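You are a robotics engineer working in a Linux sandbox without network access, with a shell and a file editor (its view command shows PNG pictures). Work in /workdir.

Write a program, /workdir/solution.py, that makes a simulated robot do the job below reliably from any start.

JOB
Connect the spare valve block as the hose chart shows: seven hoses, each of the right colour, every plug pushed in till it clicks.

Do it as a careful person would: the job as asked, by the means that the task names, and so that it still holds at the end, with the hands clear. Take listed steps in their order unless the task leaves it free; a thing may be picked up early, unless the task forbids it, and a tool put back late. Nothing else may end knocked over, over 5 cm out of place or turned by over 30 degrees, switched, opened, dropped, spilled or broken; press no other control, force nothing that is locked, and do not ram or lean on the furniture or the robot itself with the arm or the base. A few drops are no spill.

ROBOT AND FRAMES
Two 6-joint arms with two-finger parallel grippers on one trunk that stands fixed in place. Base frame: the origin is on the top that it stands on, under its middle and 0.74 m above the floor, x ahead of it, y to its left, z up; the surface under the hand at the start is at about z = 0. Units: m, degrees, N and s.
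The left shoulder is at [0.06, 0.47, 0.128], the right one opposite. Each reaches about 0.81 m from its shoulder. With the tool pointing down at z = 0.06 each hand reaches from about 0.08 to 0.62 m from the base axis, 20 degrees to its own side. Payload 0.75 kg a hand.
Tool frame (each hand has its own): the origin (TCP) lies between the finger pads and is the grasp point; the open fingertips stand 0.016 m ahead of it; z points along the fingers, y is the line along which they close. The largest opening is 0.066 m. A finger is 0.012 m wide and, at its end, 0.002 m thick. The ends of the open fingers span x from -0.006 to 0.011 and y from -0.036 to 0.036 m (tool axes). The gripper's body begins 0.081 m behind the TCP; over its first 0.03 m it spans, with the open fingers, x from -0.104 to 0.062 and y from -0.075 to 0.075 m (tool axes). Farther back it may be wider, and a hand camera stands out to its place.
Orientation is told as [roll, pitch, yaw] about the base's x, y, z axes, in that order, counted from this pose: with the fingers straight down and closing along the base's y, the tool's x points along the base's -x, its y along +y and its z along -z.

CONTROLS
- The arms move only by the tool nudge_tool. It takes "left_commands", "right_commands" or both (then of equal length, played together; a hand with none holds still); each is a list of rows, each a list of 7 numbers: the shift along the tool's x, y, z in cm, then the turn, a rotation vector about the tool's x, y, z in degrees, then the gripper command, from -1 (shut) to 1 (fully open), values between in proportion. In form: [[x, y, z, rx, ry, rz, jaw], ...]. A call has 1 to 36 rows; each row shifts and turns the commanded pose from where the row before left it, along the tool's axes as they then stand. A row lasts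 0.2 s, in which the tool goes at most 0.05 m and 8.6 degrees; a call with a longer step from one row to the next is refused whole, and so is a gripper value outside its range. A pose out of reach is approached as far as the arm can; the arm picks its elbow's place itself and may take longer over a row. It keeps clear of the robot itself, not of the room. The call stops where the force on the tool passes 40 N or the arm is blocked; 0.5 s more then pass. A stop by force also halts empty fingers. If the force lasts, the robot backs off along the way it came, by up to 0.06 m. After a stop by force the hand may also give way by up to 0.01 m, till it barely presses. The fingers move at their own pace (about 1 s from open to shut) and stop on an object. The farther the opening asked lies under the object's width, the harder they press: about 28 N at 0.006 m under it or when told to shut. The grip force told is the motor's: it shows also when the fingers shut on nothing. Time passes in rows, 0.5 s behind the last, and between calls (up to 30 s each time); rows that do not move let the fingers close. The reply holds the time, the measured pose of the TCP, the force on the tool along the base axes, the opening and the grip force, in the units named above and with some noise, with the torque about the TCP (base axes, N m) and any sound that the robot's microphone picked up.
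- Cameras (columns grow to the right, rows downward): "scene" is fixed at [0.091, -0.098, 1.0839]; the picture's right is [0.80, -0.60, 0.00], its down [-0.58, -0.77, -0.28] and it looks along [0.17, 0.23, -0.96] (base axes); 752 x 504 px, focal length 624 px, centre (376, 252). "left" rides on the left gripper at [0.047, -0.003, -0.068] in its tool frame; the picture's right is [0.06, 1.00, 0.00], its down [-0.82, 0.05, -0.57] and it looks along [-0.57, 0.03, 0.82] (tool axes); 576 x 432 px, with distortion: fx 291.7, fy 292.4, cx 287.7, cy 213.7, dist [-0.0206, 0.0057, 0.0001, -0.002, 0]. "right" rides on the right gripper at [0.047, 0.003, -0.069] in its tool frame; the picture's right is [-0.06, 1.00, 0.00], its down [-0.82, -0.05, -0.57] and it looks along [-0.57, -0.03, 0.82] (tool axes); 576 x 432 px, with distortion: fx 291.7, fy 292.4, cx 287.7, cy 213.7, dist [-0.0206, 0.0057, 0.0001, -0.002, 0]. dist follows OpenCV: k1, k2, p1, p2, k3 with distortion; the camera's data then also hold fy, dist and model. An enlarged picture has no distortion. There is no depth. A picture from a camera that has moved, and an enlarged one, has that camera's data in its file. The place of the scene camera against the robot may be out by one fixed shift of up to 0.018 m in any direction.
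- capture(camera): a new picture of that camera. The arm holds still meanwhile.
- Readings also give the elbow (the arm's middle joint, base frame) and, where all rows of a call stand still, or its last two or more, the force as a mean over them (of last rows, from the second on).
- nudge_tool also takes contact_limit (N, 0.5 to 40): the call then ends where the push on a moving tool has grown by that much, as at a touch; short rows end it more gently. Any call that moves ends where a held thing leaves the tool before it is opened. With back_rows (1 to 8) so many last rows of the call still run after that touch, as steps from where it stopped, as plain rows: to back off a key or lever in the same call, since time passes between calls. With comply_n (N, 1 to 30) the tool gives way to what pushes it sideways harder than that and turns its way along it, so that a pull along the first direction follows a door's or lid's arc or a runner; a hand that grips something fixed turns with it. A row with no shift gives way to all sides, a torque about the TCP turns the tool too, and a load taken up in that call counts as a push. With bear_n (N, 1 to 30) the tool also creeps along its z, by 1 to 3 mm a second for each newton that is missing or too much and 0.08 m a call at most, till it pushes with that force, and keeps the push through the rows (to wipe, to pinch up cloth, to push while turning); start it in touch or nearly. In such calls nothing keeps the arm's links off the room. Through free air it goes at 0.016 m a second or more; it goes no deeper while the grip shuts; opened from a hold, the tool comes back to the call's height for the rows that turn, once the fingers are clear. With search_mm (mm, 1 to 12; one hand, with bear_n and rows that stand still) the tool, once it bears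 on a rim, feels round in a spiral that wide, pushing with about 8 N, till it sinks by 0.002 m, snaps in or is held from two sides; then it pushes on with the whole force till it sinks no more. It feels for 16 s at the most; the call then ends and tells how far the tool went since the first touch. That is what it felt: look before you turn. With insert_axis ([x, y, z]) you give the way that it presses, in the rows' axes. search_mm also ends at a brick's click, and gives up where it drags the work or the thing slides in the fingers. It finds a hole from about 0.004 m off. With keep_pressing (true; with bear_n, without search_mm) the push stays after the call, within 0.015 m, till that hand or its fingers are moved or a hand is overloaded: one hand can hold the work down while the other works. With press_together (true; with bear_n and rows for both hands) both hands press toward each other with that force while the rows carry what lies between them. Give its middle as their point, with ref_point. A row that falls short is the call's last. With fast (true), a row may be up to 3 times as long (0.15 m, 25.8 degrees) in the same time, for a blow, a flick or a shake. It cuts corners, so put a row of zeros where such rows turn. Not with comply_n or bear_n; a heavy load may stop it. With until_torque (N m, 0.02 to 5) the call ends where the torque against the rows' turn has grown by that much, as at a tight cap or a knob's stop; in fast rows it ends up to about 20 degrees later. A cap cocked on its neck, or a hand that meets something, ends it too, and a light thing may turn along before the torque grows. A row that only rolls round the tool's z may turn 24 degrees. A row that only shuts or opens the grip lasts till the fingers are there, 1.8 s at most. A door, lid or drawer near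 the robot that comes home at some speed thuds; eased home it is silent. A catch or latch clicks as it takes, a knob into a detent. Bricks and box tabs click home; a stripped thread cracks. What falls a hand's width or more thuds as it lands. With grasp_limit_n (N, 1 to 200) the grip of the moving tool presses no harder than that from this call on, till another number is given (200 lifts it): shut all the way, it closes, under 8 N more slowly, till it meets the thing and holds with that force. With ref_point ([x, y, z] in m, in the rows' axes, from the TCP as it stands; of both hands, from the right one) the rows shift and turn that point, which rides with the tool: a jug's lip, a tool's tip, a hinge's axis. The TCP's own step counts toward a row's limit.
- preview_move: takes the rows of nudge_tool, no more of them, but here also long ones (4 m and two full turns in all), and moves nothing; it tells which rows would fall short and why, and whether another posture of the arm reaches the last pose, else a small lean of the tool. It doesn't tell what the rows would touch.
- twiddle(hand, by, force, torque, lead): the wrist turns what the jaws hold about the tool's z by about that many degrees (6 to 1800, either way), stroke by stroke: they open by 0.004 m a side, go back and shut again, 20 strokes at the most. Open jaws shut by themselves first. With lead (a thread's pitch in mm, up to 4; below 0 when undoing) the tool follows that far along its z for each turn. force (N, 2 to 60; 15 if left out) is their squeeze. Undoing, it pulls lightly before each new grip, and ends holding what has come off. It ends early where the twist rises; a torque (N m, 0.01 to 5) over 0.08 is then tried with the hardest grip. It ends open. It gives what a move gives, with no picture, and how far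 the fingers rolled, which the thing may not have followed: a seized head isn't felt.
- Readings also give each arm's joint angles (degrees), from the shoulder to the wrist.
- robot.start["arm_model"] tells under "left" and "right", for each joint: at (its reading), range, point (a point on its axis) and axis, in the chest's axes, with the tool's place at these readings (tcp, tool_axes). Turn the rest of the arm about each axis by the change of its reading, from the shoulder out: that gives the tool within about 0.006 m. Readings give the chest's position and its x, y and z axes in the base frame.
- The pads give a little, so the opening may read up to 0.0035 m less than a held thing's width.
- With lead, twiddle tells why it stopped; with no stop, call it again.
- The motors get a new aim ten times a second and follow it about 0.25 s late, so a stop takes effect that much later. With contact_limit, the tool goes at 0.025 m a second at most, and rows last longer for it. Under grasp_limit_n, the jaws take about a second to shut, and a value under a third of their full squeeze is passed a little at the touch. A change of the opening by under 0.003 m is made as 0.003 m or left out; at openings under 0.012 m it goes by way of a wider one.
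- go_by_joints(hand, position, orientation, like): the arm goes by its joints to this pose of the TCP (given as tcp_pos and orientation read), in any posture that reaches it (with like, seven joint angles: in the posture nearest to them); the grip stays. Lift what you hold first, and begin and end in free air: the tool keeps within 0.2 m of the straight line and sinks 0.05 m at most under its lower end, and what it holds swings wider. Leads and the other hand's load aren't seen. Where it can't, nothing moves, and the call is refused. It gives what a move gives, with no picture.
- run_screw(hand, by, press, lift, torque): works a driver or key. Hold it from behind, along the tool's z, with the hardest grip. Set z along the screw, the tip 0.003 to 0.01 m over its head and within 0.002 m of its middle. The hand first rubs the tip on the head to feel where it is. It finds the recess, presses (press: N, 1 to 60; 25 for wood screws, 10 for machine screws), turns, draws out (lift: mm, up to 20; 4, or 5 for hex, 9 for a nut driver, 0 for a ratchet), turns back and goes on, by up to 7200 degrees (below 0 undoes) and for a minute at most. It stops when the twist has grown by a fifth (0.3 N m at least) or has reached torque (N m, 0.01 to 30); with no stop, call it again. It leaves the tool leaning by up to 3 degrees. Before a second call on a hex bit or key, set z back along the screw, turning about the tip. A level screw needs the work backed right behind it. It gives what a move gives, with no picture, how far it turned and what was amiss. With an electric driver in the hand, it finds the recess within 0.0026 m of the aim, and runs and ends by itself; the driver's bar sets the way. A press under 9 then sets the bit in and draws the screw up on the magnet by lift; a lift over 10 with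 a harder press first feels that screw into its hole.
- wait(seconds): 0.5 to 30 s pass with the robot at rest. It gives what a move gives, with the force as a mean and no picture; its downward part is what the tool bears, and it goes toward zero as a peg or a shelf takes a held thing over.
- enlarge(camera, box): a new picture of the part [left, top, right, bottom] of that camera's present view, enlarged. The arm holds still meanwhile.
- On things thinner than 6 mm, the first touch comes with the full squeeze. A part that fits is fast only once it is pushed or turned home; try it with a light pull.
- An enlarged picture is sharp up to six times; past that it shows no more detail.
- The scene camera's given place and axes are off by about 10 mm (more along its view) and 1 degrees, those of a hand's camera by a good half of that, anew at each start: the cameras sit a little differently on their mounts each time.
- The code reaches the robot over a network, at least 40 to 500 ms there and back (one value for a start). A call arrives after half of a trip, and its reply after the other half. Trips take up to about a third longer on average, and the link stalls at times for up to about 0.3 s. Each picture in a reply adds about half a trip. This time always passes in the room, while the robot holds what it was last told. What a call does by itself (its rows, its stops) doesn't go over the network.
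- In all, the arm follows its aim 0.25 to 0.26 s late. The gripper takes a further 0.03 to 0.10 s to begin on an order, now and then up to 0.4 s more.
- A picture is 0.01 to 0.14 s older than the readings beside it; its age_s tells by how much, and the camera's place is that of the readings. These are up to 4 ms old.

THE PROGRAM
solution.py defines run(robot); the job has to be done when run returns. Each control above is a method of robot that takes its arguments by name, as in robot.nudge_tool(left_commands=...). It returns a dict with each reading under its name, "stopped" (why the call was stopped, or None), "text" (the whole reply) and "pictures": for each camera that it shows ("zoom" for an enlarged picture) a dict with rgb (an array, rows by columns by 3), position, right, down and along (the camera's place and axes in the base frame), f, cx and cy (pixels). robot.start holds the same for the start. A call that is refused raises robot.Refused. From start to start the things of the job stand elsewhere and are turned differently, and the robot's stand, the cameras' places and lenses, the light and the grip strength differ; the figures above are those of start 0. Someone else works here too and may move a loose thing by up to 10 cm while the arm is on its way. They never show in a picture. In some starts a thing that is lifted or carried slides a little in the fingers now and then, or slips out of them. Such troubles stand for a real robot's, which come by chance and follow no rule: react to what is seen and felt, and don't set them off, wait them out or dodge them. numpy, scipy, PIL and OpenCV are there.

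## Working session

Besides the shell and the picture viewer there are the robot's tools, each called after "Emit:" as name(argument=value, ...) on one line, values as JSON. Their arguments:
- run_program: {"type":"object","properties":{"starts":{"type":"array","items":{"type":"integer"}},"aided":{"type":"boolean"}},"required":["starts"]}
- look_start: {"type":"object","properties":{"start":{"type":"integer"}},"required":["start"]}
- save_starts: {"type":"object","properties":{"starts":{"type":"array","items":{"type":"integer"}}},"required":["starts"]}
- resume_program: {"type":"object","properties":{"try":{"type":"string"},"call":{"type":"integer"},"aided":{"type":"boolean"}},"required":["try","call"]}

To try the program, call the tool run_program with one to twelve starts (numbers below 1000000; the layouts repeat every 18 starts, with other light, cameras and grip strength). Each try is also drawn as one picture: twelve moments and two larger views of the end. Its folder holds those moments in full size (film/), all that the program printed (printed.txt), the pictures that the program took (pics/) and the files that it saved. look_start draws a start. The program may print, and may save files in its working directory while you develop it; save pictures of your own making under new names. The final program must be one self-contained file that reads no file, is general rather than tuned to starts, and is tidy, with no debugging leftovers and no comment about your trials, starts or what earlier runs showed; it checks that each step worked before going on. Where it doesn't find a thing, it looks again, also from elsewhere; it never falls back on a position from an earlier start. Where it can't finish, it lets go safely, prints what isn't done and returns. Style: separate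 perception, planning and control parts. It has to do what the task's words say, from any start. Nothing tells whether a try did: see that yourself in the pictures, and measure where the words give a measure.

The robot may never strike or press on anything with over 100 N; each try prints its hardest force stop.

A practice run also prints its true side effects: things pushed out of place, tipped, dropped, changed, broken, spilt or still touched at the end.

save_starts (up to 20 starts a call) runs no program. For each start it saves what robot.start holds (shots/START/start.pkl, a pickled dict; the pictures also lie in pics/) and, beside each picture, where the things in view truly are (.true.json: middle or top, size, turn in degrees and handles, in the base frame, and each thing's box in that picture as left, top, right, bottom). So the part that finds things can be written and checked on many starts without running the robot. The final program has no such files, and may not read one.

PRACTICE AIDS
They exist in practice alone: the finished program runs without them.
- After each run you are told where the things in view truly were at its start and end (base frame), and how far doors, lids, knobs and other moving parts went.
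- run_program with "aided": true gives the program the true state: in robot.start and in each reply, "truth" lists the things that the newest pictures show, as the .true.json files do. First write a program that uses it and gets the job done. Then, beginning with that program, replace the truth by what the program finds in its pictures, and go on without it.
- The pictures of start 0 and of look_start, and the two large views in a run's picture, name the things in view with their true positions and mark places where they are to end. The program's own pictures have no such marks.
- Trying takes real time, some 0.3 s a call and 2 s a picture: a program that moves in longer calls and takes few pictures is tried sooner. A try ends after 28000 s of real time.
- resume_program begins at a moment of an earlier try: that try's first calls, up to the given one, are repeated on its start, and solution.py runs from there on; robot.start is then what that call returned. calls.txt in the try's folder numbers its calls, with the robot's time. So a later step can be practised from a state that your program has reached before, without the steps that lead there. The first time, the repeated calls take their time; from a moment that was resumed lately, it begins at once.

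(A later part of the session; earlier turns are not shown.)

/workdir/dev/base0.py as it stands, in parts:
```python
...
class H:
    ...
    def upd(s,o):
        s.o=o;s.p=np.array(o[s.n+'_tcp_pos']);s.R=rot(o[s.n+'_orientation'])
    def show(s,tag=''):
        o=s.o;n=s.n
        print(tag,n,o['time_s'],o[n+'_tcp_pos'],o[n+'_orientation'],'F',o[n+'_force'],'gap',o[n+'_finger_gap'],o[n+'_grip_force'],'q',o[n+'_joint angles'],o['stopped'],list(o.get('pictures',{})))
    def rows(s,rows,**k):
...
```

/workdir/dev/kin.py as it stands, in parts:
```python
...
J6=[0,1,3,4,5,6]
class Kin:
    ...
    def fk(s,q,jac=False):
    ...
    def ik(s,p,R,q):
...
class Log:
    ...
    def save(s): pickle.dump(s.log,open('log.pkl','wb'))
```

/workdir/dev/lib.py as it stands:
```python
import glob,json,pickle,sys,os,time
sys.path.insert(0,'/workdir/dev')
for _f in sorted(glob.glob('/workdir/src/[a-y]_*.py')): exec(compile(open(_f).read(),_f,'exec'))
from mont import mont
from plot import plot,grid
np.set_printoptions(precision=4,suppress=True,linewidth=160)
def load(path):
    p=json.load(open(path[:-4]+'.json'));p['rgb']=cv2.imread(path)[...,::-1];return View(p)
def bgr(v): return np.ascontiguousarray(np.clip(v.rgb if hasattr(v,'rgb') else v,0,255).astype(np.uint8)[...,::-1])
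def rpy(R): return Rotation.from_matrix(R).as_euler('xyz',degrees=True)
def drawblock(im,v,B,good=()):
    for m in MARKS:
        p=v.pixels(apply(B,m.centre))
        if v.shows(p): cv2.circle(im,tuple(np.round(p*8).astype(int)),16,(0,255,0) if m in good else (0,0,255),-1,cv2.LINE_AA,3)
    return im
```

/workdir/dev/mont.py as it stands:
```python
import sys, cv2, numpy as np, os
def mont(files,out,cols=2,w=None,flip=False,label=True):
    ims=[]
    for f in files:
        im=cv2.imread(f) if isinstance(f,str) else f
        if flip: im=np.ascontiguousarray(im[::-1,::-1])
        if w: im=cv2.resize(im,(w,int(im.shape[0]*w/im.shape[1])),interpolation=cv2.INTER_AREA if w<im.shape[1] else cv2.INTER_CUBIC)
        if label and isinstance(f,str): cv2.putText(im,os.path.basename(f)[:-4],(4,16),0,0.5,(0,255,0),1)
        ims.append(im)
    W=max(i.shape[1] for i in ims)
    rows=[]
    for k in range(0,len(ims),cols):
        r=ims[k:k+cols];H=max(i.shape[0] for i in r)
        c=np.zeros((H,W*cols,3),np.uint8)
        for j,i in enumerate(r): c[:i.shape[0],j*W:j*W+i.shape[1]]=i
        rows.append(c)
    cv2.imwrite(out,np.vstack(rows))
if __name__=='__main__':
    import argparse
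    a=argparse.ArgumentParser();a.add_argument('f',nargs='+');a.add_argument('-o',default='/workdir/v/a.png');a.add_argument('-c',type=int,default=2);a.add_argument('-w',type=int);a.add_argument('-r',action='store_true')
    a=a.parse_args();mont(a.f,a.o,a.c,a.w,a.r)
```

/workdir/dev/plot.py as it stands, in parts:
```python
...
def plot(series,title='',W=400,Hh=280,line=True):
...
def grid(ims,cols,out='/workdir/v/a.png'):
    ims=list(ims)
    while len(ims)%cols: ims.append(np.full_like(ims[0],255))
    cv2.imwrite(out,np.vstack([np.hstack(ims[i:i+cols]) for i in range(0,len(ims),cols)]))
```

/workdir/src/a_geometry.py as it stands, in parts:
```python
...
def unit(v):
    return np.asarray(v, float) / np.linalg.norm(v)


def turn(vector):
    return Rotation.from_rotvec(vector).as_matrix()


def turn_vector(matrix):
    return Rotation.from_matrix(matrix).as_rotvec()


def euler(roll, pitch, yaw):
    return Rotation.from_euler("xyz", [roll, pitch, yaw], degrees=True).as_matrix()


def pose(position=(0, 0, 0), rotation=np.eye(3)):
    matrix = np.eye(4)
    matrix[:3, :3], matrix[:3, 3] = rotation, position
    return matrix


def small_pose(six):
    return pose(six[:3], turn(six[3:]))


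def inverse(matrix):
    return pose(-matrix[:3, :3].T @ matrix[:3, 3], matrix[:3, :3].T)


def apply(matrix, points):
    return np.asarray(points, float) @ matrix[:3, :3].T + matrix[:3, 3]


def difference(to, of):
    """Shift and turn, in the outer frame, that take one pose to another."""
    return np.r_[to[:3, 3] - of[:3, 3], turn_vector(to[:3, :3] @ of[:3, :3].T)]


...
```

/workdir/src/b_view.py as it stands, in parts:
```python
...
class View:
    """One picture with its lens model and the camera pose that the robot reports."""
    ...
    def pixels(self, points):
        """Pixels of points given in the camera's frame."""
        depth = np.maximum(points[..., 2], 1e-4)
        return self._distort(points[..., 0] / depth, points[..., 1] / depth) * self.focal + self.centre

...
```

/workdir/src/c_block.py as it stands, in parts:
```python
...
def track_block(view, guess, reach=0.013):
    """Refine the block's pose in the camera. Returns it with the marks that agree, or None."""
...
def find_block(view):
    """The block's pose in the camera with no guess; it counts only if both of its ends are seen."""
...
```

```bash
cd /workdir; cat > dev/t2.py <<'EOF'
from lib import *
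from kin import Kin,J6
data={}
for run in sys.argv[1:]:
    log=pickle.load(open(f'runs/{run}/log.pkl','rb'))
    fs=sorted(f for f in glob.glob(f'runs/{run}/pics/*.png') if '/000_' not in f)
    caps=[i for i,l in enumerate(log) if l[0]=='capture']
    D=[];last={}
    for f,i in zip(fs,caps):
        n=log[i][1]['camera'];o=log[i-1][2];v=load(f)
        r=find_block(v)
        if r is None and n in last: r=track_block(v,inverse(v.reported)@last[n])
        if r is None or len(r[1])<12: print(f,'none');continue
        W=v.reported@r[0];last[n]=W
        T=pose(o[n+'_tcp_pos'],euler(*o[n+'_orientation'])@TOOL_DOWN)
        M=inverse(T)@v.reported
        if run==sys.argv[1]: print(n,T[:3,3],o[n+'_orientation'],'B',W[:3,3],rpy(W[:3,:3]).round(2),len(r[1]),M[:3,3])
        D.append(dict(n=n,B=r[0],cam=v.reported,T=T,q=np.radians(o[n+'_joint angles'])[J6],good=[MARKS.index(m) for m in r[1]],truth=log[i][2].get('truth'),f=f))
    pickle.dump((log[0][2],D),open(f'runs/{run}/cal.pkl','wb'))
EOF
python3 dev/t2.py 006_start0 006_start9 006_start14
```

```text
left [0.25   0.0331 0.1218] [0.4, -30.0, -0.2] B [0.4105 0.0443 0.0349] [ 2.29 -0.81 -0.99] 24 [ 0.047  -0.0015 -0.0676]
left [0.2495 0.1183 0.1155] [1.1, -24.8, -20.3] B [0.4101 0.0432 0.0326] [ 2.06 -1.06 -1.26] 26 [ 0.0476 -0.0011 -0.0673]
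left [0.2789 0.1988 0.0746] [0.0, -19.5, -45.1] B [0.4079 0.0398 0.0314] [ 1.48 -1.23 -1.38] 21 [ 0.048  -0.0015 -0.0681]
runs/006_start0/pics/011_left.png none
left [0.3262 0.25   0.1616] [0.0, -10.5, -54.8] B [0.4061 0.0404 0.0314] [ 1.05 -1.1  -1.52] 15 [ 0.0481 -0.0014 -0.0677]
left [0.3211 0.0611 0.1619] [0.2, -0.3, 0.0] B [0.4087 0.0435 0.0335] [ 1.39 -0.32 -1.77] 27 [ 0.0465 -0.0011 -0.0675]
left [0.3611 0.0595 0.153 ] [0.8, -14.5, 0.0] B [0.4083 0.0456 0.0338] [ 1.86 -0.28 -1.44] 32 [ 0.0467 -0.0015 -0.0678]
left [0.3325 0.0577 0.0643] [-0.3, -20.2, 0.3] B [0.4091 0.0434 0.0336] [ 2.03 -0.61 -1.35] 12 [ 0.0468 -0.0013 -0.0676]
left [0.3292 0.0594 0.0627] [-0.1, -0.5, 0.0] B [0.409  0.042  0.0334] [ 1.4  -0.51 -1.74] 12 [ 0.0463 -0.0012 -0.0677]
left [0.3319 0.0613 0.0519] [1.6, -39.7, -0.4] B [0.4086 0.0438 0.0341] [ 2.4  -0.62 -0.84] 17 [ 0.0472 -0.0014 -0.0672]
left [0.2993 0.029  0.0883] [-18.3, -24.8, -0.4] B [0.4108 0.0441 0.0338] [ 2.08 -1.17 -1.08] 25 [ 0.0467 -0.0013 -0.068 ]
left [0.3005 0.0807 0.1026] [14.7, -25.1, 0.2] B [0.4079 0.0437 0.0333] [ 2.15 -0.21 -1.13] 17 [ 0.047  -0.0016 -0.067 ]
left [0.2509 0.0312 0.1023] [0.3, -25.4, 19.9] B [0.4083 0.0432 0.0338] [ 2.07 -0.38 -1.26] 15 [ 0.0465 -0.0016 -0.0675]
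runs/006_start0/pics/035_left.png none
left [0.2977 0.1509 0.2522] [-0.2, -0.5, -19.8] B [0.4075 0.0433 0.0322] [ 1.38 -0.26 -1.65] 21 [ 0.0468 -0.0011 -0.0674]
left [0.2515 0.0333 0.1224] [0.4, -30.0, 0.2] B [0.4104 0.0444 0.035 ] [ 2.32 -0.78 -0.97] 24 [ 0.0468 -0.0012 -0.0674]
right [ 0.251  -0.0037  0.1245] [0.3, -30.0, -0.4] B [0.4023 0.0164 0.0124] [-3.87  5.16  0.41] 22 [ 0.0466  0.0018 -0.068 ]
right [ 0.2493 -0.0904  0.1135] [-1.4, -24.7, 20.4] B [0.4023 0.0174 0.011 ] [-3.3   4.03  0.25] 22 [ 0.047   0.0018 -0.0681]
right [ 0.2799 -0.1696  0.0768] [-0.4, -19.4, 45.0] B [0.4008 0.0246 0.0183] [-1.55  3.02  0.48] 17 [ 0.0473  0.0016 -0.0681]
runs/006_start0/pics/052_right.png none
right [ 0.328  -0.2223  0.1616] [0.1, -10.8, 54.9] B [ 0.3795 -0.0005  0.0324] [0.79 4.11 2.68] 12 [ 0.0471  0.0015 -0.0684]
right [ 0.3211 -0.0325  0.1647] [0.5, -0.5, 0.2] B [0.3888 0.0005 0.0291] [0.5  6.05 4.35] 26 [ 0.0464  0.0018 -0.0682]
right [ 0.3612 -0.0304  0.1556] [-0.6, -14.7, 0.1] B [0.3902 0.026  0.027 ] [-1.05  6.21  2.97] 32 [ 0.0462  0.002  -0.0683]
right [ 0.3317 -0.0313  0.0569] [-0.7, -19.7, -0.1] B [0.4058 0.0243 0.0216] [-2.17  5.29  0.88] 17 [ 0.0466  0.0021 -0.0677]
right [ 0.3291 -0.0304  0.0653] [0.4, -0.3, 0.2] B [0.3998 0.0335 0.0295] [0.37 5.65 2.97] 12 [ 0.0462  0.002  -0.0682]
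runs/006_start0/pics/066_right.png none
right [ 0.3003 -0.0002  0.0883] [18.3, -24.9, 0.6] B [0.4117 0.0205 0.0242] [-2.83  3.17  0.18] 24 [ 0.0466  0.0017 -0.0682]
runs/006_start0/pics/071_right.png none
right [ 0.2513 -0.0039  0.1044] [0.3, -25.4, -20.3] B [0.4014 0.0226 0.0116] [-3.06  6.54  1.12] 18 [ 0.0462  0.0023 -0.0677]
right [ 0.2026 -0.0714  0.0508] [-1.6, -20.5, 0.1] B [0.4081 0.0218 0.0085] [-3.45  4.69  0.05] 20 [ 0.0466  0.0019 -0.0681]
runs/006_start0/pics/078_right.png none
right [ 0.2503 -0.0017  0.1244] [0.1, -30.2, -0.1] B [0.4024 0.0162 0.0125] [-3.93  5.21  0.45] 22 [ 0.0465  0.0019 -0.0679]
runs/006_start9/pics/003_left.png none
runs/006_start9/pics/011_left.png none
runs/006_start9/pics/014_left.png none
runs/006_start9/pics/023_left.png none
runs/006_start9/pics/036_left.png none
runs/006_start9/pics/054_right.png none
runs/006_start9/pics/057_right.png none
runs/006_start9/pics/064_right.png none
runs/006_start9/pics/079_right.png none
runs/006_start14/pics/003_left.png none
runs/006_start14/pics/010_left.png none
runs/006_start14/pics/013_left.png none
runs/006_start14/pics/022_left.png none
runs/006_start14/pics/051_right.png none
runs/006_start14/pics/053_right.png none
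runs/006_start14/pics/060_right.png none
```

```bash
cd /workdir; cat > dev/t3.py <<'EOF'
from lib import *
from kin import Kin,J6
for run in sys.argv[1:]:
    st,D=pickle.load(open(f'runs/{run}/cal.pkl','rb'))
    for n in ('left','right'):
        d=[x for x in D if x['n']==n and len(x['good'])>=15];k=Kin(st,n)
        Ms=[inverse(x['T'])@x['cam'] for x in d]
        A=np.vstack([np.hstack([np.eye(3),x['T'][:3,:3].T]) for x in d]);b=np.concatenate([m[:3,3] for m in Ms])
        c=np.linalg.lstsq(A,b,rcond=None)[0];M=Ms[0]
        print(run,n,len(d),'mount fit',c,np.std(A@c-b),'rot sd',np.degrees(np.std([difference(m,M)[3:] for m in Ms],0)))
        qs=[k.ik(x['T'][:3,3],x['T'][:3,:3],x['q']) for x in d]
        def grav(q):
            p,R,J=k.fk(q,True)
            return J.T@np.r_[0,0,-1,np.cross(-0.12*R[:,2],[0,0,-1])]
        for name,sj,sg in (('none',1e-6,1e-6),('joint',0.05,1e-6),('joint+grav',0.05,0.5)):
            sp=np.r_[[sj]*6,[0.005]*3,[0.01]*3,1,1,0.001,1,[sg]*6]
            def res(z):
                x=z*sp;B=pose([0.4+x[12],x[13],0.032+x[14]],euler(0,0,np.degrees(x[15])));out=[]
                for q,e,m in zip(qs,d,Ms):
                    C=pose(*k.fk(q+x[:6]+x[16:22]*grav(q)))@m@small_pose(x[6:12])
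                    out.append(difference(C@e['B'],B)*np.r_[[1000]*3,[57.3/0.3]*3])
                return np.r_[np.ravel(out),z]
            s=least_squares(res,np.zeros(22));x=s.x*sp;r=s.fun[:-22].reshape(-1,6)*[1,1,1,.3,.3,.3]
            print('  ',name,'rms',np.sqrt((r**2).mean(0)).round(2),'dq',np.degrees(x[:6]).round(1),'mount',(x[6:9]*1000).round(1),np.degrees(x[9:12]).round(1),'B',(x[12:15]+[0.4,0,0.032]).round(4),np.degrees(x[15]).round(1),x[16:].round(2) if sg>0.01 else '')
EOF
python3 dev/t3.py 006_start0 006_start9 006_start14
```

```text
006_start0 left 12 mount fit [ 0.0471 -0.0028 -0.0684  0.0006  0.0015 -0.0008] 0.00015793788284991817 rot sd [0.0451 0.0455 0.0507]
   none rms [0.76 0.45 1.12 0.23 0.4  0.11] dq [ 0. -0. -0.  0. -0.  0.] mount [-1.8 -0.7 -1.5] [ 0.4  0.1 -2.3] B [0.4072 0.042  0.0329] 0.0 
   joint rms [0.37 0.38 0.42 0.15 0.19 0.1 ] dq [ 0.   0.2 -0.4  0.2 -0.5  1.9] mount [-3.4 -0.1  0.8] [ 0.6 -0.6 -0.5] B [0.4099 0.0361 0.0321] 0.1 
   joint+grav rms [0.33 0.36 0.47 0.14 0.17 0.08] dq [ 0.   0.  -0.6  0.1 -0.4  1.9] mount [-3.2 -0.4  0.9] [ 0.5 -0.7 -0.5] B [0.4094 0.037  0.032 ] 0.1 [-0.    0.    0.02  0.09  0.01 -0.  ]
006_start0 right 10 mount fit [ 0.0471  0.0029 -0.0686  0.0008 -0.001  -0.0003] 0.00012096742648237364 rot sd [0.0373 0.0408 0.0226]
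   none rms [3.8  7.11 4.18 1.64 0.8  1.22] dq [ 0.  0.  0. -0. -0.  0.] mount [ 3.4 -3.6 -3. ] [-4.8 -0.2  3.4] B [0.4093 0.0204 0.0353] -1.0 
   joint rms [1.11 8.55 1.49 0.66 0.27 0.41] dq [-0.  -0.7  2.4 -3.1 -2.7  5.1] mount [-4.1  1.6 -2.4] [-2.5  0.6  0.7] B [0.418  0.0099 0.0326] -1.6 
   joint+grav rms [1.27 7.93 1.02 0.59 0.33 0.68] dq [ 0.   0.9  2.2 -2.1 -3.2  5.2] mount [-0.5  3.2  1.2] [-2.7 -0.1  0.2] B [0.4239 0.0186 0.0322] -2.0 [-0.   -0.02 -0.08 -0.52  0.69  0.01]
006_start9 left 6 mount fit [ 0.0473 -0.0029 -0.0683  0.0008 -0.0015 -0.0006] 0.0001409233180847331 rot sd [0.0305 0.0239 0.0319]
   none rms [0.76 0.91 0.26 0.11 0.15 0.13] dq [ 0.  0. -0. -0. -0.  0.] mount [-1.9  5.7 -1.5] [-0.4  0.  -0.1] B [ 0.4083 -0.017   0.0324] 1.0 
   joint rms [0.22 0.22 0.23 0.11 0.12 0.08] dq [ 0.  -0.1  0.3 -0.3 -0.5 -0.3] mount [-0.2  6.1 -1.6] [ 0. -0. -0.] B [ 0.4084 -0.0166  0.0319] 0.4 
   joint+grav rms [0.16 0.08 0.14 0.1  0.12 0.08] dq [ 0.  -0.3 -0.6 -0.3 -0.6 -0.3] mount [-0.6  5.8 -1.1] [0. 0. 0.] B [ 0.4083 -0.0164  0.0319] 0.4 [0.   0.   0.06 0.01 0.08 0.  ]
006_start9 right 11 mount fit [ 0.0472  0.0027 -0.0682 -0.0011  0.0003 -0.    ] 0.00013194506053670175 rot sd [0.0283 0.0729 0.0469]
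   none rms [1.23 4.1  1.71 0.69 0.42 0.64] dq [-0.  0.  0.  0.  0. -0.] mount [-13.8  -1.8   3.3] [ 1.8  1.2 -1.2] B [ 0.4012 -0.0099  0.0327] 2.3 
   joint rms [0.2  0.12 0.2  0.06 0.13 0.04] dq [-0.   0.2  0.1  2.2  0.8 -0.9] mount [-6.6 -1.   1.7] [-0.2  0.1  0.1] B [ 0.3957 -0.0091  0.032 ] 0.7 
   joint+grav rms [0.2  0.13 0.2  0.06 0.12 0.03] dq [-0.   0.3  0.1  2.2  0.8 -0.9] mount [-6.5 -1.   1.7] [-0.2  0.1  0.1] B [ 0.3958 -0.0088  0.032 ] 0.7 [ 0.   -0.   -0.    0.01  0.    0.  ]
006_start14 left 7 mount fit [ 0.047  -0.0028 -0.0689 -0.0001  0.0011 -0.001 ] 0.00011654786621751554 rot sd [0.0341 0.0444 0.0221]
   none rms [1.24 0.98 3.34 0.36 0.75 0.26] dq [ 0.  0.  0. -0.  0. -0.] mount [-3.4  3.6  3.4] [0.3 0.1 1.7] B [ 0.405  -0.0228  0.0314] 0.2 
   joint rms [0.12 0.3  0.32 0.1  0.12 0.11] dq [ 0.   0.1  0.  -0.7  1.5 -0.8] mount [ 0.9  3.3 -0.9] [ 0.2 -0.3 -0.2] B [ 0.4029 -0.0126  0.032 ] 0.4 
   joint+grav rms [0.14 0.22 0.28 0.11 0.11 0.11] dq [ 0.   0.  -0.5 -0.8  1.5 -0.8] mount [ 0.7  3.1 -0.6] [ 0.1 -0.3 -0.2] B [ 0.4027 -0.0123  0.032 ] 0.5 [ 0.    0.    0.04  0.05  0.03 -0.  ]
006_start14 right 12 mount fit [ 0.0471  0.0031 -0.0688  0.0009 -0.0004 -0.0005] 0.0001322732981809908 rot sd [0.0307 0.0362 0.0261]
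   none rms [1.51 8.38 4.41 0.81 0.73 0.88] dq [-0.  0.  0. -0.  0. -0.] mount [ 8.4 -4.5 17.4] [-1.8 -1.9 -1.2] B [ 0.4053 -0.0165  0.0323] -2.0 
   joint rms [0.84 8.46 1.24 0.35 0.17 0.25] dq [ 0.  -1.2  2.3 -1.8 -0.1  0.3] mount [-1.4 -3.5 14.6] [-0.9 -0.6 -0.3] B [ 0.4045 -0.0338  0.0325] -1.2 
   joint+grav rms [1.02 8.4  1.09 0.32 0.2  0.28] dq [ 0.  -0.7  2.5 -1.6 -0.3  0.3] mount [-1.3 -2.9 14.4] [-0.7 -0.9 -0.5] B [ 0.4056 -0.0314  0.0327] -1.2 [-0.   -0.   -0.04 -0.24  0.09  0.01]
```

```bash
cd /workdir; cat > dev/t4.py <<'EOF'
from lib import *
from kin import Kin,J6
ims=[]
for run in sys.argv[1:]:
    log=pickle.load(open(f'runs/{run}/log.pkl','rb'));st=log[0][2]
    for n in ('left','right'):
        k=Kin(st,n);C=pose(st[n+'_tcp_pos'],euler(*st[n+'_orientation'])@TOOL_DOWN);qc=k.at.copy();G=[];S=[];Rr=[]
        for name,kw,o in log[1:]:
            if n+'_commands' not in kw: continue
            qs=[qc]
            for r in kw[n+'_commands']:
                C=C@pose(np.array(r[:3])/100,turn(np.radians(r[3:6])))
                if any(r[:6]): qs.append(k.ik(C[:3,3],C[:3,:3],qs[-1]))
            qc=qs[-1];q=k.ik(np.array(o[n+'_tcp_pos']),euler(*o[n+'_orientation'])@TOOL_DOWN,qc)
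            G.append(np.degrees(qc-q));S.append(np.degrees(qs[-1]-qs[max(-3,-len(qs))]))
            p,R,J=k.fk(q,True);Rr.append(np.linalg.norm(p[:2]-k.pt[0][:2]))
        G=np.array(G);S=np.array(S);Rr=np.array(Rr)
        print(run,n,'pos',[np.round(G[S[:,j]>1,j].mean(),2) for j in range(6)]+np.zeros(6),'neg',[np.round(G[S[:,j]<-1,j].mean(),2) for j in range(6)]+np.zeros(6),'sd',[np.round(G[S[:,j]>1,j].std(),2) for j in range(6)]+np.zeros(6))
        ims.append(plot([(Rr[m],G[m,1]) for m in (S[:,1]>1,S[:,1]<-1)],run+n,line=False,Hh=200))
grid(ims,3)
for run in ('006_start0','006_start14'):
    st,D=pickle.load(open(f'runs/{run}/cal.pkl','rb'))
    print([round((x['cam']@x['B'])[1,3],3) for x in D if x['n']=='right'])
EOF
python3 dev/t4.py 006_start0 006_start9 006_start14 2>&1 | sed 's/np.float64//g'
```

```text
006_start0 left pos [0.08 0.38 0.48 0.33 0.26 0.13] neg [-0.45 -1.03 -0.25 -0.06 -0.44 -0.57] sd [0.09 0.31 0.28 0.31 0.3  0.1 ]
006_start0 right pos [0.07 0.81 0.28 0.42 0.36 0.05] neg [-0.11 -0.91 -0.71  0.03 -0.43 -0.32] sd [0.15 0.53 0.13 0.23 0.21 0.19]
006_start9 left pos [0.11 0.46 0.24 0.32 0.34 0.2 ] neg [-0.08 -0.84 -0.18  0.02 -0.31 -0.1 ] sd [0.16 0.37 0.36 0.43 0.31 0.23]
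006_start9 right pos [0.19 0.37 0.37 0.49 0.3  0.22] neg [-0.17 -0.9  -0.45  0.04 -0.42 -0.16] sd [0.14 0.53 0.14 0.09 0.27 0.16]
006_start14 left pos [0.1  0.46 0.42 0.32 0.34 0.09] neg [-0.12 -0.83 -0.32 -0.16 -0.34 -0.14] sd [0.08 0.25 0.25 0.21 0.21 0.16]
006_start14 right pos [0.22 0.53 0.32 0.23 0.19 0.21] neg [-0.02 -0.83 -0.43 -0.1  -0.18 -0.04] sd [0.13 0.49 0.25 0.2  0.16 0.2 ]
[(0.016), (0.017), (0.025), (-0.0), (0.001), (0.026), (0.024), (0.033), (0.021), (0.023), (0.022), (0.016)]
[(-0.016), (-0.021), (-0.026), (-0.042), (-0.009), (-0.013), (-0.019), (-0.021), (-0.011), (-0.011), (-0.02), (-0.006), (-0.016)]
```

View /workdir/v/a.png

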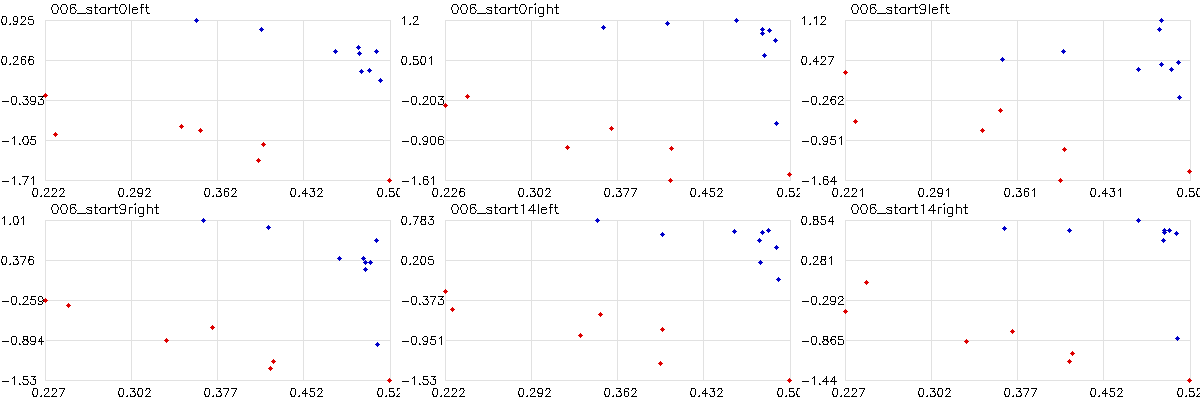

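```bash
cd /workdir; cat > src/m_kin.py <<'EOF'
# ----------------------------------------------------------------------------
# Control: one arm
# ----------------------------------------------------------------------------

MOVING_JOINTS = [0, 1, 3, 4, 5, 6]
SHOULDER = 1
FULL_GAP = 0.066


class Chain:
    """Forward and inverse kinematics from the robot's own arm model."""

    def __init__(self, start, side):
        model = start["arm_model"][side]
        chest = pose(start["chest position"], Rotation.from_matrix(np.transpose(start["chest axes"])).as_matrix())
        self.rest = np.radians(model["at"])[MOVING_JOINTS]
        self.limits = np.radians(model["range"])[MOVING_JOINTS]
        self.points = apply(chest, model["point"])[MOVING_JOINTS]
        self.axes = np.array([unit(chest[:3, :3] @ model["axis"][j]) for j in MOVING_JOINTS])
        self.cross = np.array([np.cross(np.eye(3), axis) for axis in self.axes])
        self.tool = chest @ pose(model["tcp"], Rotation.from_matrix(np.transpose(model["tool_axes"])).as_matrix())

    def frames(self, joints):
        frames = [np.eye(4)]
        for angle, cross, point in zip(joints - self.rest, self.cross, self.points):
            rotation = np.eye(3) + np.sin(angle) * cross + (1 - np.cos(angle)) * cross @ cross
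            frames.append(frames[-1] @ pose(point - rotation @ point, rotation))
        return np.array(frames[1:])

    def forward(self, joints):
        return self.frames(joints)[-1] @ self.tool

    def jacobian(self, joints):
        frames = self.frames(joints)
        axes = np.einsum("nij,nj->ni", frames[:, :3, :3], self.axes)
        points = np.einsum("nij,nj->ni", frames[:, :3, :3], self.points) + frames[:, :3, 3]
        return np.vstack([np.cross(axes, (frames[-1] @ self.tool)[:3, 3] - points).T, axes.T])

    def inverse(self, target, joints):
        """The joint angles nearest to the given ones that reach the pose, or None."""
        for _ in range(40):
            error = difference(target, self.forward(joints))
            if np.abs(error).max() < 1e-5:
                return joints
            jacobian = self.jacobian(joints)
            step = np.linalg.solve(jacobian.T @ jacobian + 1e-5 * np.eye(6), jacobian.T @ error)
            joints = joints + step * min(1.0, 0.4 / np.abs(step).max())
        return None

    def margin(self, joints):
        """How far, in degrees, the nearest joint is from its limit."""
        return np.degrees(np.minimum(joints - self.limits[:, 0], self.limits[:, 1] - joints).min())


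def between(start, end, shift, degrees):
    """Evenly spaced poses after the start up to the end, in steps no longer than those given."""
    six = difference(end, start)
    count = max(1, int(np.ceil(max(np.linalg.norm(six[:3]) / shift, np.degrees(np.linalg.norm(six[3:])) / degrees))))
    return [pose(start[:3, 3] + six[:3] * t, turn(six[3:] * t) @ start[:3, :3]) for t in np.arange(1, count + 1) / count]


EOF
cat > src/n_arm.py <<'EOF'
class OutOfReach(Exception):
    pass


class Arm:
    """Moves one arm in true coordinates: it allows for joint offsets and for friction in the joints."""

    def __init__(self, robot, side):
        self.robot, self.side = robot, side
        self.sign = 1.0 if side == "left" else -1.0
        self.chain = Chain(robot.start, side)
        self.offsets = np.zeros(6)
        self.mount_error = np.zeros(6)
        self.jaw = 1.0
        self.joints = self.chain.rest
        self._read(robot.start)
        self.aim = self.chain.forward(self.joints)
        self.moving = np.zeros(6)
        camera = View(robot.start["pictures"][side]).reported
        self.given_mount = pose([0.047, -0.003 * self.sign, -0.0686], self.aim[:3, :3].T @ camera[:3, :3])
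        self.camera_bias = camera[:3, 3] - (self.aim @ self.given_mount)[:3, 3]

    def _read(self, reply):
        def own(name):
            return np.array(reply[f"{self.side}_{name}"], float)
        coarse = np.radians(own("joint angles"))[MOVING_JOINTS]
        read = pose(own("tcp_pos"), euler(*own("orientation")) @ TOOL_DOWN)
        weights = np.array([1e4] * 3 + [1e3] * 3)
        rows = np.vstack([self.chain.jacobian(coarse) * weights[:, None], np.eye(6) * 1e3])
        misfit = np.r_[difference(read, self.chain.forward(coarse)) * weights, np.zeros(6)]
        self.joints = coarse + np.linalg.lstsq(rows, misfit, rcond=None)[0]
        self.force, self.gap = own("force"), float(own("finger_gap"))
        self.reply = reply

    @property
    def tool(self):
        return self.chain.forward(self.joints + self.offsets)

    @property
    def mount(self):
        return self.given_mount @ small_pose(self.mount_error)

    def look(self, box=None):
        """A new picture from the hand's camera, with the joint angles and the camera pose that go with it."""
        if box is None:
            view = View(self.robot.capture(camera=self.side)["pictures"][self.side])
        else:
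            view = View(self.robot.enlarge(camera=self.side, box=[int(b) for b in box])["pictures"]["zoom"])
        read = pose(-self.camera_bias) @ view.reported @ inverse(self.given_mount)
        joints = self.chain.inverse(read, self.joints)
        view.joints = self.joints = self.joints if joints is None else joints
        view.camera = self.tool @ self.mount
        return view

    def solve(self, waypoints, shift=0.03, degrees=6.0, joints=None):
        """Joint readings along straight lines through the waypoints; raises OutOfReach."""
        joints = (self.joints if joints is None else joints) + self.offsets
        here, path = self.chain.forward(joints), []
        for waypoint in waypoints:
            for here in between(here, waypoint, shift, degrees):
                joints = self.chain.inverse(here, joints)
                if joints is None or self.chain.margin(joints - self.offsets) < 2.0:
                    raise OutOfReach(f"the {self.side} arm cannot reach {here[:3, 3].round(3)}")
                path.append(joints - self.offsets)
        return path

    def lag(self, joints, moving):
        """How far each joint's command has to lead it so that it moves in the given sense."""
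        reach = np.linalg.norm((self.chain.forward(joints)[:3, 3] - self.chain.points[0])[:2])
        forward = np.array([0.12, 0.75, 0.35, 0.35, 0.3, 0.15])
        backward = np.array([0.12, max(0.3, 3.7 * reach - 0.55), 0.4, 0.05, 0.35, 0.15])
        return np.radians(np.where(moving > 0, forward, backward) * moving)

    def send(self, aims, still=0, **options):
        """Run through commanded poses, in as few calls as they fit. Returns why it stopped, or None."""
        rows = []
        for target in list(aims) + [aims[-1] if aims else self.aim] * still:
            for aim in between(self.aim, target, 0.048, 8.4):
                step = inverse(self.aim) @ aim
                rows.append([*(step[:3, 3] * 100).tolist(), *np.degrees(turn_vector(step[:3, :3])).tolist(), self.jaw])
                self.aim = aim
        for first in range(0, len(rows), 36):
            self._read(self.robot.nudge_tool(**{f"{self.side}_commands": rows[first:first + 36]}, **options))
            if self.reply["stopped"]:
                self.aim, self.moving = self.chain.forward(self.joints), np.zeros(6)
                return self.reply["stopped"]
        return None

    def follow(self, path, still=0, **options):
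        """Run along a path of joint readings, leading each joint by its friction."""
        aims, last = [], self.joints
        for joints in path:
            self.moving = np.where(np.abs(joints - last) > np.radians(0.1), np.sign(joints - last), self.moving)
            aims.append(self.chain.forward(joints + self.lag(joints, self.moving)))
            last = joints
        return self.send(aims, still, **options)

    def move(self, *waypoints, shift=0.03, degrees=6.0, still=0, **options):
        return self.follow(self.solve(waypoints, shift, degrees), still, **options)

    def settle(self, target, tolerance=0.001, tries=6):
        """Creep up on a nearby pose. Small errors are taken out with the shoulder, which sticks most, at rest."""
        for _ in range(tries):
            error = difference(target, self.tool)
            if np.linalg.norm(error[:3]) < tolerance and np.linalg.norm(error[3:]) < np.radians(1.5):
                return True
            weights = np.array([1.0] * 3 + [0.03] * 3)
            jacobian = self.chain.jacobian(self.joints + self.offsets) * weights[:, None]
            step = np.linalg.lstsq(jacobian, error * weights, rcond=None)[0]
            if abs(step[SHOULDER]) < np.radians(0.7):
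                jacobian[:, SHOULDER] = 0.0
                step = np.linalg.lstsq(jacobian, error * weights, rcond=None)[0]
            command = self.chain.inverse(self.aim, self.joints)
            lead = (self.joints if command is None else command) - self.joints
            sense = np.where(np.abs(step) > np.radians(0.03), np.sign(step), 0.0)
            needed = 0.7 * self.lag(self.joints, sense)
            lead = np.where(sense * (needed - lead) > 0, needed, lead)
            if sense[SHOULDER] == 0:
                lead[SHOULDER] = np.clip(lead[SHOULDER], np.radians(-0.8), np.radians(0.2))
            self.moving = np.where(sense != 0, sense, self.moving)
            if self.send([self.chain.forward(self.joints + step + lead)], still=1):
                return False
        return np.linalg.norm(difference(target, self.tool)[:3]) < tolerance

    def grip(self, gap):
        self.jaw = float(np.clip(2 * gap / FULL_GAP - 1, -1, 1))
        self.send([], still=1)


class Calibration:
    """Fits an arm's joint offsets, its camera's mount and the block's place to its views of the block."""

    SPREAD = np.r_[1e-4, np.radians([0.7, 1.0, 2.5, 2.5, 2.5]), [0.004] * 3, np.radians([0.5] * 3), 0.1, 0.1, 0.001, 0.3]

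    def __init__(self, arm):
        self.arm, self.sightings = arm, []
        self.values, self.block = np.zeros(16), None

    def _block(self, values):
        return pose(self.first + values[12:15], turn(UP * values[15]))

    def _misfit(self, scaled):
        values, arm = scaled * self.SPREAD, self.arm
        mount, block = arm.given_mount @ small_pose(values[6:12]), self._block(values)
        weights = np.array([1 / 0.0006] * 3 + [1 / np.radians(0.25)] * 3)
        errors = [difference(arm.chain.forward(joints + values[:6]) @ mount @ seen, block) * weights
                  for joints, seen in self.sightings]
        return np.concatenate([e / (1 + e @ e / 60) ** 0.25 for e in errors] + [scaled])

    def add(self, view, seen):
        if not self.sightings:
            self.first = np.r_[(view.camera @ seen)[:2, 3], LOWER_ROW_HEIGHT]
        self.sightings.append((view.joints, seen))
        self.values = least_squares(self._misfit, self.values / self.SPREAD, max_nfev=15).x * self.SPREAD
        self.arm.offsets, self.arm.mount_error = self.values[:6], self.values[6:12]
        self.block = self._block(self.values)


EOF
cat > dev/exp.py <<'EOF'
from lib import *
from kin import Log
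def TP(p,r=0,pi=0,y=0): return pose(p,euler(r,pi,y)@TOOL_DOWN)
def show(a,tag=''):
    T=a.tool;print(tag,a.reply['time_s'],T[:3,3],rpy(T[:3,:3]@TOOL_DOWN).round(1),'F',a.force,'gap',a.gap,a.reply['stopped'],extra(a.reply))
def extra(o): return [l for l in o['text'].split('\n') if not l.startswith(('left_','right_','time_s','chest','left joints','right joints','truth'))]
def calibrate(A):
    s=A.sign;c=Calibration(A)
    for y in (0.0,0.04,-0.04):
        A.move(TP([0.22,y,0.13],0,-30,0),still=2);v=A.look();r=find_block(v)
        if r: break
    c.add(v,r[0])
    for p,e in [([-0.10,0.0,0.16],[0,-5,0]),([-0.14,0.12,0.10],[0,-15,-35]),([-0.10,0.0,0.08],[-20,-30,0]),([-0.12,0.02,0.07],[10,-35,20])]:
        A.move(c.block@TP([p[0],p[1]*s,p[2]],e[0]*s,e[1],e[2]*s),still=2);v=A.look()
        g=inverse(v.camera)@c.block;r=find_block(v) or track_block(v,g)
        if r and len(r[1])>=14:
            d=difference(r[0],g);print('cal',len(r[1]),(d[:3]*1000).round(1),np.degrees(d[3:]).round(1));c.add(v,r[0])
    print(A.side,'offs',np.degrees(A.offsets).round(1),'mount',A.mount_error,'block',c.block[:3,3],rpy(c.block[:3,:3]))
    return c
def plugs(o): return [t for t in o['truth'] if t['name']=='hose plug'] if isinstance(o['truth'],list) else [t for t in o['truth']['things'] if t['name']=='hose plug']
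def state(*a): pickle.dump(a,open('state.pkl','wb'))
EOF
cat > solution.py <<'EOF'
import sys;sys.path.insert(0,'/workdir/dev')
from exp import *
def run(robot):
    robot=Log(robot)
    try: main(robot)
    finally: robot.save()
def main(robot):
    L=Arm(robot,'left');R=Arm(robot,'right')
    R.move(TP([0.25,-0.35,0.27]))
    c=calibrate(L)
    # far plug of the nearest blue hose
    P=np.array([0.482,0.201,0.007]);yaw=6
    G=pose(P,euler(0,0,yaw))@pose([-0.005,0,0])@TP([0,0,0],0,-22,0)@pose([0,0,-0.010])
    L.move(TP([0.3,0.15,0.18],0,-22,0),pose([0,0,0.12])@G,G@pose([0,0,-0.03]));show(L);L.grip(0.036)
    print(L.settle(G@pose([0,0,-0.03])));show(L)
    L.look();L.look([188,60,388,260])
    robot.save()
    for d in ([1,0,0],[0,1,0],[0,0,1],[0,0,-2],[0,-2,0],[-2,0,0],[0,0,5],[3,3,-3]):
        T=pose(np.array(d)/1000)@L.tool;n=len(robot.log);ok=L.settle(T,0.0005);print(d,ok,len(robot.log)-n,(difference(T,L.tool)[:3]*1000).round(1))
EOF
```

```text
(no output)
```

Emit:
run_program(starts=[0], aided=true)

```text
start 0: the program ran to its end; ended at 90 s after 68 calls; force stops 1, the hardest at 68 N; side effects: none; picture: runs/007_start0/film.png
truly, at the start (base frame, m): blue air hose middle [0.329, 0.375, 0.004]; hose plug middle [0.192, 0.409, 0.007], turned -104.0 degrees; hose plug middle [0.466, 0.341, 0.007], turned -104.0 degrees; blue air hose middle [0.306, 0.305, 0.004]; hose plug middle [0.167, 0.329, 0.007], turned -100.0 degrees; hose plug middle [0.445, 0.282, 0.007], turned -100.0 degrees; blue air hose middle [0.351, 0.256, 0.004]; hose plug middle [0.21, 0.269, 0.007], turned -95.0 degrees; hose plug middle [0.491, 0.244, 0.007], turned -95.0 degrees; blue air hose middle [0.341, 0.187, 0.004]; hose plug middle [0.201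, 0.173, 0.007], turned -84.0 degrees; hose plug middle [0.482, 0.201, 0.007], turned -84.0 degrees; black air hose middle [0.479, -0.163, 0.004]; hose plug middle [0.341, -0.134, 0.007], turned -103.0 degrees; hose plug middle [0.618, -0.183, 0.007], turned -95.0 degrees; black air hose middle [0.431, -0.104, 0.004]
truly, at the end (base frame, m): blue air hose middle [0.329, 0.375, 0.004]; hose plug middle [0.192, 0.409, 0.007], turned -104.0 degrees; hose plug middle [0.466, 0.341, 0.007], turned -104.0 degrees; blue air hose middle [0.306, 0.305, 0.004]; hose plug middle [0.167, 0.329, 0.007], turned -100.0 degrees; hose plug middle [0.445, 0.282, 0.007], turned -100.0 degrees; blue air hose middle [0.351, 0.256, 0.004]; hose plug middle [0.21, 0.269, 0.007], turned -95.0 degrees; hose plug middle [0.491, 0.244, 0.007], turned -95.0 degrees; blue air hose middle [0.341, 0.187, 0.004]; hose plug middle [0.201, 0.173, 0.007], turned -84.0 degrees; hose plug middle [0.482, 0.201, 0.007], turned -84.0 degrees; black air hose middle [0.479, -0.163, 0.004]; hose plug middle [0.341, -0.134, 0.007], turned -103.0 degrees; hose plug middle [0.618, -0.183, 0.007], turned -95.0 degrees; black air hose middle [0.431, -0.104, 0.004]
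cal 30 [-2.1  4.5 -0.7] [-0.4 -0.5 -0.3]
cal 29 [-0.3  2.5  1.7] [-0.5  0.4  0.3]
cal 26 [ 0.7  0.6 -1. ] [ 0.2 -0.2  0.1]
cal 15 [0.5 0.5 0.4] [-0.3 -0.  -0.2]
left offs [-0.   0.2 -0.2  0.1 -0.6  1.7] mount [-0.0024 -0.0011  0.0009  0.0099 -0.0116 -0.0089] block [0.4089 0.035  0.0321] [ 0.      0.     -0.1331]
 27.4 [0.4625 0.1956 0.138 ] [ -0.8 -22.5   4.3] F [-10.7   9.8  -3.3] gap 0.066 stopped in row 15 (left hand): the force on the tool passed its limit at 68 N (the readings are from after the stop); the commanded pose is now the measured one ['stops so far: 1, the hardest at 68 N', 'stopped in row 15 (left hand): the force on the tool passed its limit at 68 N (the readings are from after the stop); the commanded pose is now the measured one']
False
 35.7 [0.4624 0.2005 0.0419] [  0.4 -21.7   6.3] F [1.4 3.5 2.1] gap 0.0329 None ['stops so far: 1, the hardest at 68 N']
[1, 0, 0] False 6 [ 0.2 -1.5 -1. ]
[0, 1, 0] False 6 [ 1.1 -0.4  0.1]
[0, 0, 1] False 6 [-0.3  0.8 -2.4]
[0, 0, -2] True 5 [-0.3 -0.2  0.1]
[0, -2, 0] False 6 [ 2.3 -1.4  0.2]
[-2, 0, 0] False 6 [2.1 0.  0.9]
[0, 0, 5] False 6 [ 0.9 -0.5 -1.2]
[3, 3, -3] False 6 [-1.6  0.2 -0.8]
```

```bash
cd /workdir; python3 - <<'EOF'
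import sys;sys.path.insert(0,'dev')
from lib import *
log=pickle.load(open('runs/007_start0/log.pkl','rb'))
for i,(n,k,o) in enumerate(log[11:16],11):
    if n=='nudge_tool': print(i,len(k['left_commands']),o['time_s'],o['left_tcp_pos'],o['left_joint angles'],o['left_force'],o['stopped'])
print(np.array(log[12][1]['left_commands']).round(1))
EOF
ls runs/007_start0/film runs/007_start0/pics/*.png; cd runs/007_start0; python3 ../../dev/mont.py film/04* $(ls pics/*.png | tail -2) -c 3 -w 576
```

```text
12 16 27.4 [0.4606, 0.1981, 0.1377] [40.4, 15.5, 0.0, 89.7, -17.7, 59.7, 49.8] [-10.7, 9.8, -3.3] stopped in row 15 (left hand): the force on the tool passed its limit at 68 N (the readings are from after the stop); the commanded pose is now the measured one
13 1 28.6 [0.46, 0.1972, 0.1384] [40.4, 15.5, 0.0, 89.4, -17.2, 60.0, 49.5] [-9.1, 8.5, -3.6] None
14 4 30.1 [0.4517, 0.205, 0.0467] [40.4, 21.0, 0.0, 99.7, -20.8, 46.5, 56.8] [3.4, -2.1, 5.4] None
15 2 31.2 [0.4597, 0.2043, 0.0424] [40.4, 23.0, 0.0, 97.5, -22.4, 47.9, 58.0] [-18.3, 15.8, 1.5] None
[[-2.1  2.2 -1.   5.1  2.5  3.3  1. ]
 [-1.4  2.  -0.7  4.   2.1  3.7  1. ]
 [-1.2  2.  -0.8  4.   2.1  3.7  1. ]
 [-1.   2.  -1.   4.   2.1  3.7  1. ]
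 [-0.9  1.9 -1.2  4.   2.1  3.7  1. ]
 [-2.   0.4  2.3 -1.   0.5 -0.5  1. ]
 [-2.1  0.7  1.5 -0.3  0.  -0.8  1. ]
 [-2.1  0.7  1.5 -0.3  0.  -0.8  1. ]
 [-2.1  0.7  1.5 -0.3  0.  -0.8  1. ]
 [-2.1  0.6  1.5 -0.3  0.  -0.8  1. ]
 [-2.1  0.6  1.5 -0.3  0.  -0.8  1. ]
 [-2.1  0.6  1.5 -0.3  0.  -0.8  1. ]
 [ 1.5  0.1  2.3 -0.6  0.3  0.3  1. ]
 [ 1.1 -0.   2.  -0.  -0.   0.   1. ]
 [ 1.1 -0.   2.   0.  -0.   0.   1. ]
 [ 1.1 -0.   2.   0.  -0.   0.   1. ]]
runs/007_start0/pics/000_left.png
runs/007_start0/pics/000_right.png
runs/007_start0/pics/000_scene.png
runs/007_start0/pics/004_left.png
runs/007_start0/pics/006_left.png
runs/007_start0/pics/009_left.png
runs/007_start0/pics/011_left.png
runs/007_start0/pics/014_left.png
runs/007_start0/pics/025_left.png
runs/007_start0/pics/026_zoom.png

runs/007_start0/film:
00_0s.png
01_6s.png
02_22s.png
03_27s.png
04_39s.png
05_44s.png
06_56s.png
07_61s.png
08_73s.png
09_78s.png
10_90s.png
11_90s.png
```

View /workdir/v/a.png

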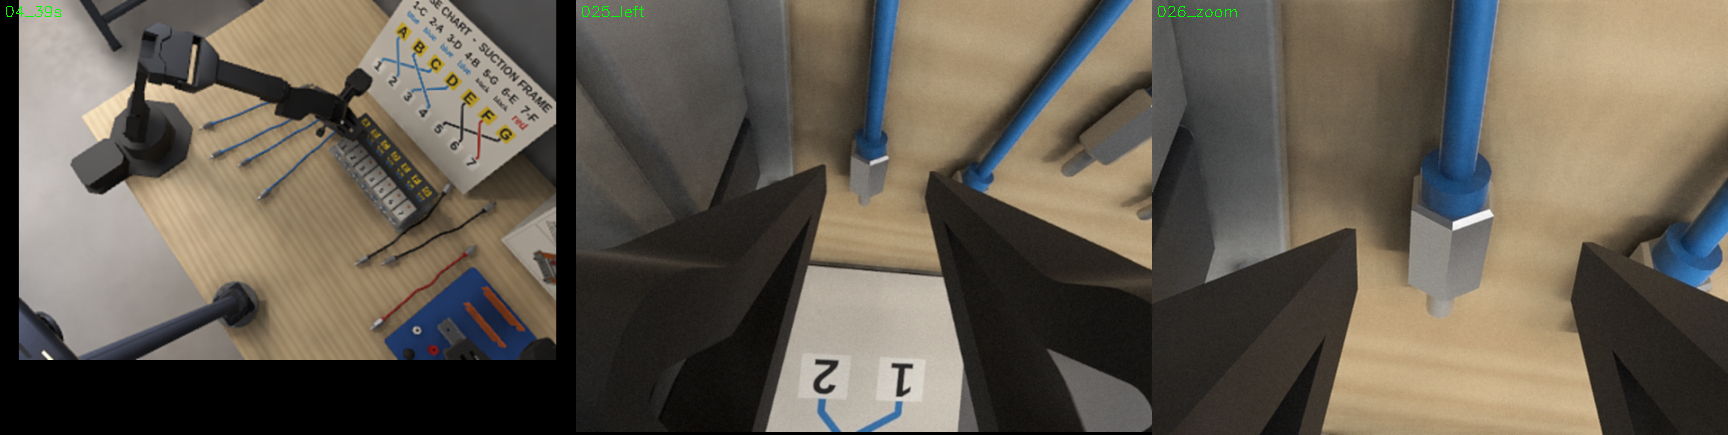

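```bash
cd /workdir; cat > solution.py <<'EOF'
import sys;sys.path.insert(0,'/workdir/dev')
from exp import *
def run(robot):
    robot=Log(robot)
    try: main(robot)
    finally: robot.save()
def main(robot):
    L=Arm(robot,'left');R=Arm(robot,'right')
    L.move(TP([0.25,0.35,0.27]))
    c=calibrate(R)
    sc=View(robot.start['pictures']['scene']);out=[]
    for yaw,gap in ((-15,0.03),(75,0.066),(75,0.03),(75,0.014)):
        R.move(TP([0.3,-0.1,0.2]),TP([0.37,-0.3,0.16],0,0,yaw));R.grip(gap)
        p=sc.pixels(apply(inverse(sc.reported),R.tool[:3,3]+[0,0,0.1]))
        v=View(robot.enlarge(camera='scene',box=[int(p[0]-180),max(0,int(p[1]-180)),int(p[0]+180),int(p[1]+180)])['pictures']['zoom']);out.append((v,R.tool))
    R.grip(0.066)
    state(out)
    R.move(TP([0.3,-0.1,0.2]),c.block@TP([-0.05,-0.03,0.01],0,-22,0))
    rng=np.random.default_rng(0);rec=[]
    q0=R.joints.copy()
    for j in (2,4,0,3):
      for amp in (0.1,0.25):
        qc=R.chain.inverse(R.aim,R.joints)
        for s in [1]*6+[-1]*10+[1]*4:
            qc=qc.copy();qc[j]+=np.radians(amp*s);R.send([R.chain.forward(qc)]);rec.append((j,amp,qc,R.joints.copy(),R.force))
    pickle.dump(rec,open('rec.pkl','wb'))
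EOF
```

```text
(no output)
```

Emit:
run_program(starts=[14])

```text
start 14: the program ran to its end; ended at 178 s after 185 calls; force stops 0; side effects: none; picture: runs/008_start14/film.png
truly, at the start (base frame, m): blue air hose middle [0.524, 0.232, 0.004]; hose plug middle [0.383, 0.227, 0.007], turned -88.0 degrees; hose plug middle [0.665, 0.236, 0.007], turned -88.0 degrees; blue air hose middle [0.394, 0.265, 0.004]; hose plug middle [0.253, 0.266, 0.007], turned -90.0 degrees; hose plug middle [0.535, 0.265, 0.007], turned -90.0 degrees; blue air hose middle [0.356, 0.207, 0.004]; hose plug middle [0.215, 0.211, 0.007], turned -92.0 degrees; hose plug middle [0.497, 0.203, 0.007], turned -92.0 degrees; blue air hose middle [0.316, 0.142, 0.004]; hose plug middle [0.175, 0.135, 0.007], turned -87.0 degrees; hose plug middle [0.457, 0.149, 0.007], turned -87.0 degrees; black air hose middle [0.382, -0.176, 0.004]; hose plug middle [0.242, -0.167, 0.007], turned -94.0 degrees; hose plug middle [0.523, -0.186, 0.007], turned -94.0 degrees; black air hose middle [0.391, -0.245, 0.004]
truly, at the end (base frame, m): blue air hose middle [0.524, 0.232, 0.004]; hose plug middle [0.383, 0.227, 0.007], turned -88.0 degrees; hose plug middle [0.665, 0.236, 0.007], turned -88.0 degrees; blue air hose middle [0.394, 0.265, 0.004]; hose plug middle [0.253, 0.266, 0.007], turned -90.0 degrees; hose plug middle [0.535, 0.265, 0.007], turned -90.0 degrees; blue air hose middle [0.356, 0.207, 0.004]; hose plug middle [0.215, 0.211, 0.007], turned -92.0 degrees; hose plug middle [0.497, 0.203, 0.007], turned -92.0 degrees; blue air hose middle [0.316, 0.142, 0.004]; hose plug middle [0.175, 0.135, 0.007], turned -87.0 degrees; hose plug middle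 [0.457, 0.149, 0.007], turned -87.0 degrees; black air hose middle [0.382, -0.176, 0.004]; hose plug middle [0.242, -0.167, 0.007], turned -94.0 degrees; hose plug middle [0.523, -0.186, 0.007], turned -94.0 degrees; black air hose middle [0.391, -0.245, 0.004]
cal 40 [ 0.8  7.3 -2.7] [ 0.2 -0.1  0.4]
cal 32 [-1.  -3.8 -1.5] [0.4 0.2 0.2]
cal 25 [-1.2 -0.8 -0.1] [-0.1 -0.1 -0. ]
cal 16 [ 0.5 -0.7 -0.1] [-0.   0.  -0.1]
right offs [ 0.   0.8 -0.3 -2.8  0.6  0.4] mount [-0.0007 -0.0014  0.0149  0.     -0.0049 -0.003 ] block [ 0.4107 -0.0213  0.0322] [ 0.     0.    -1.044]
```

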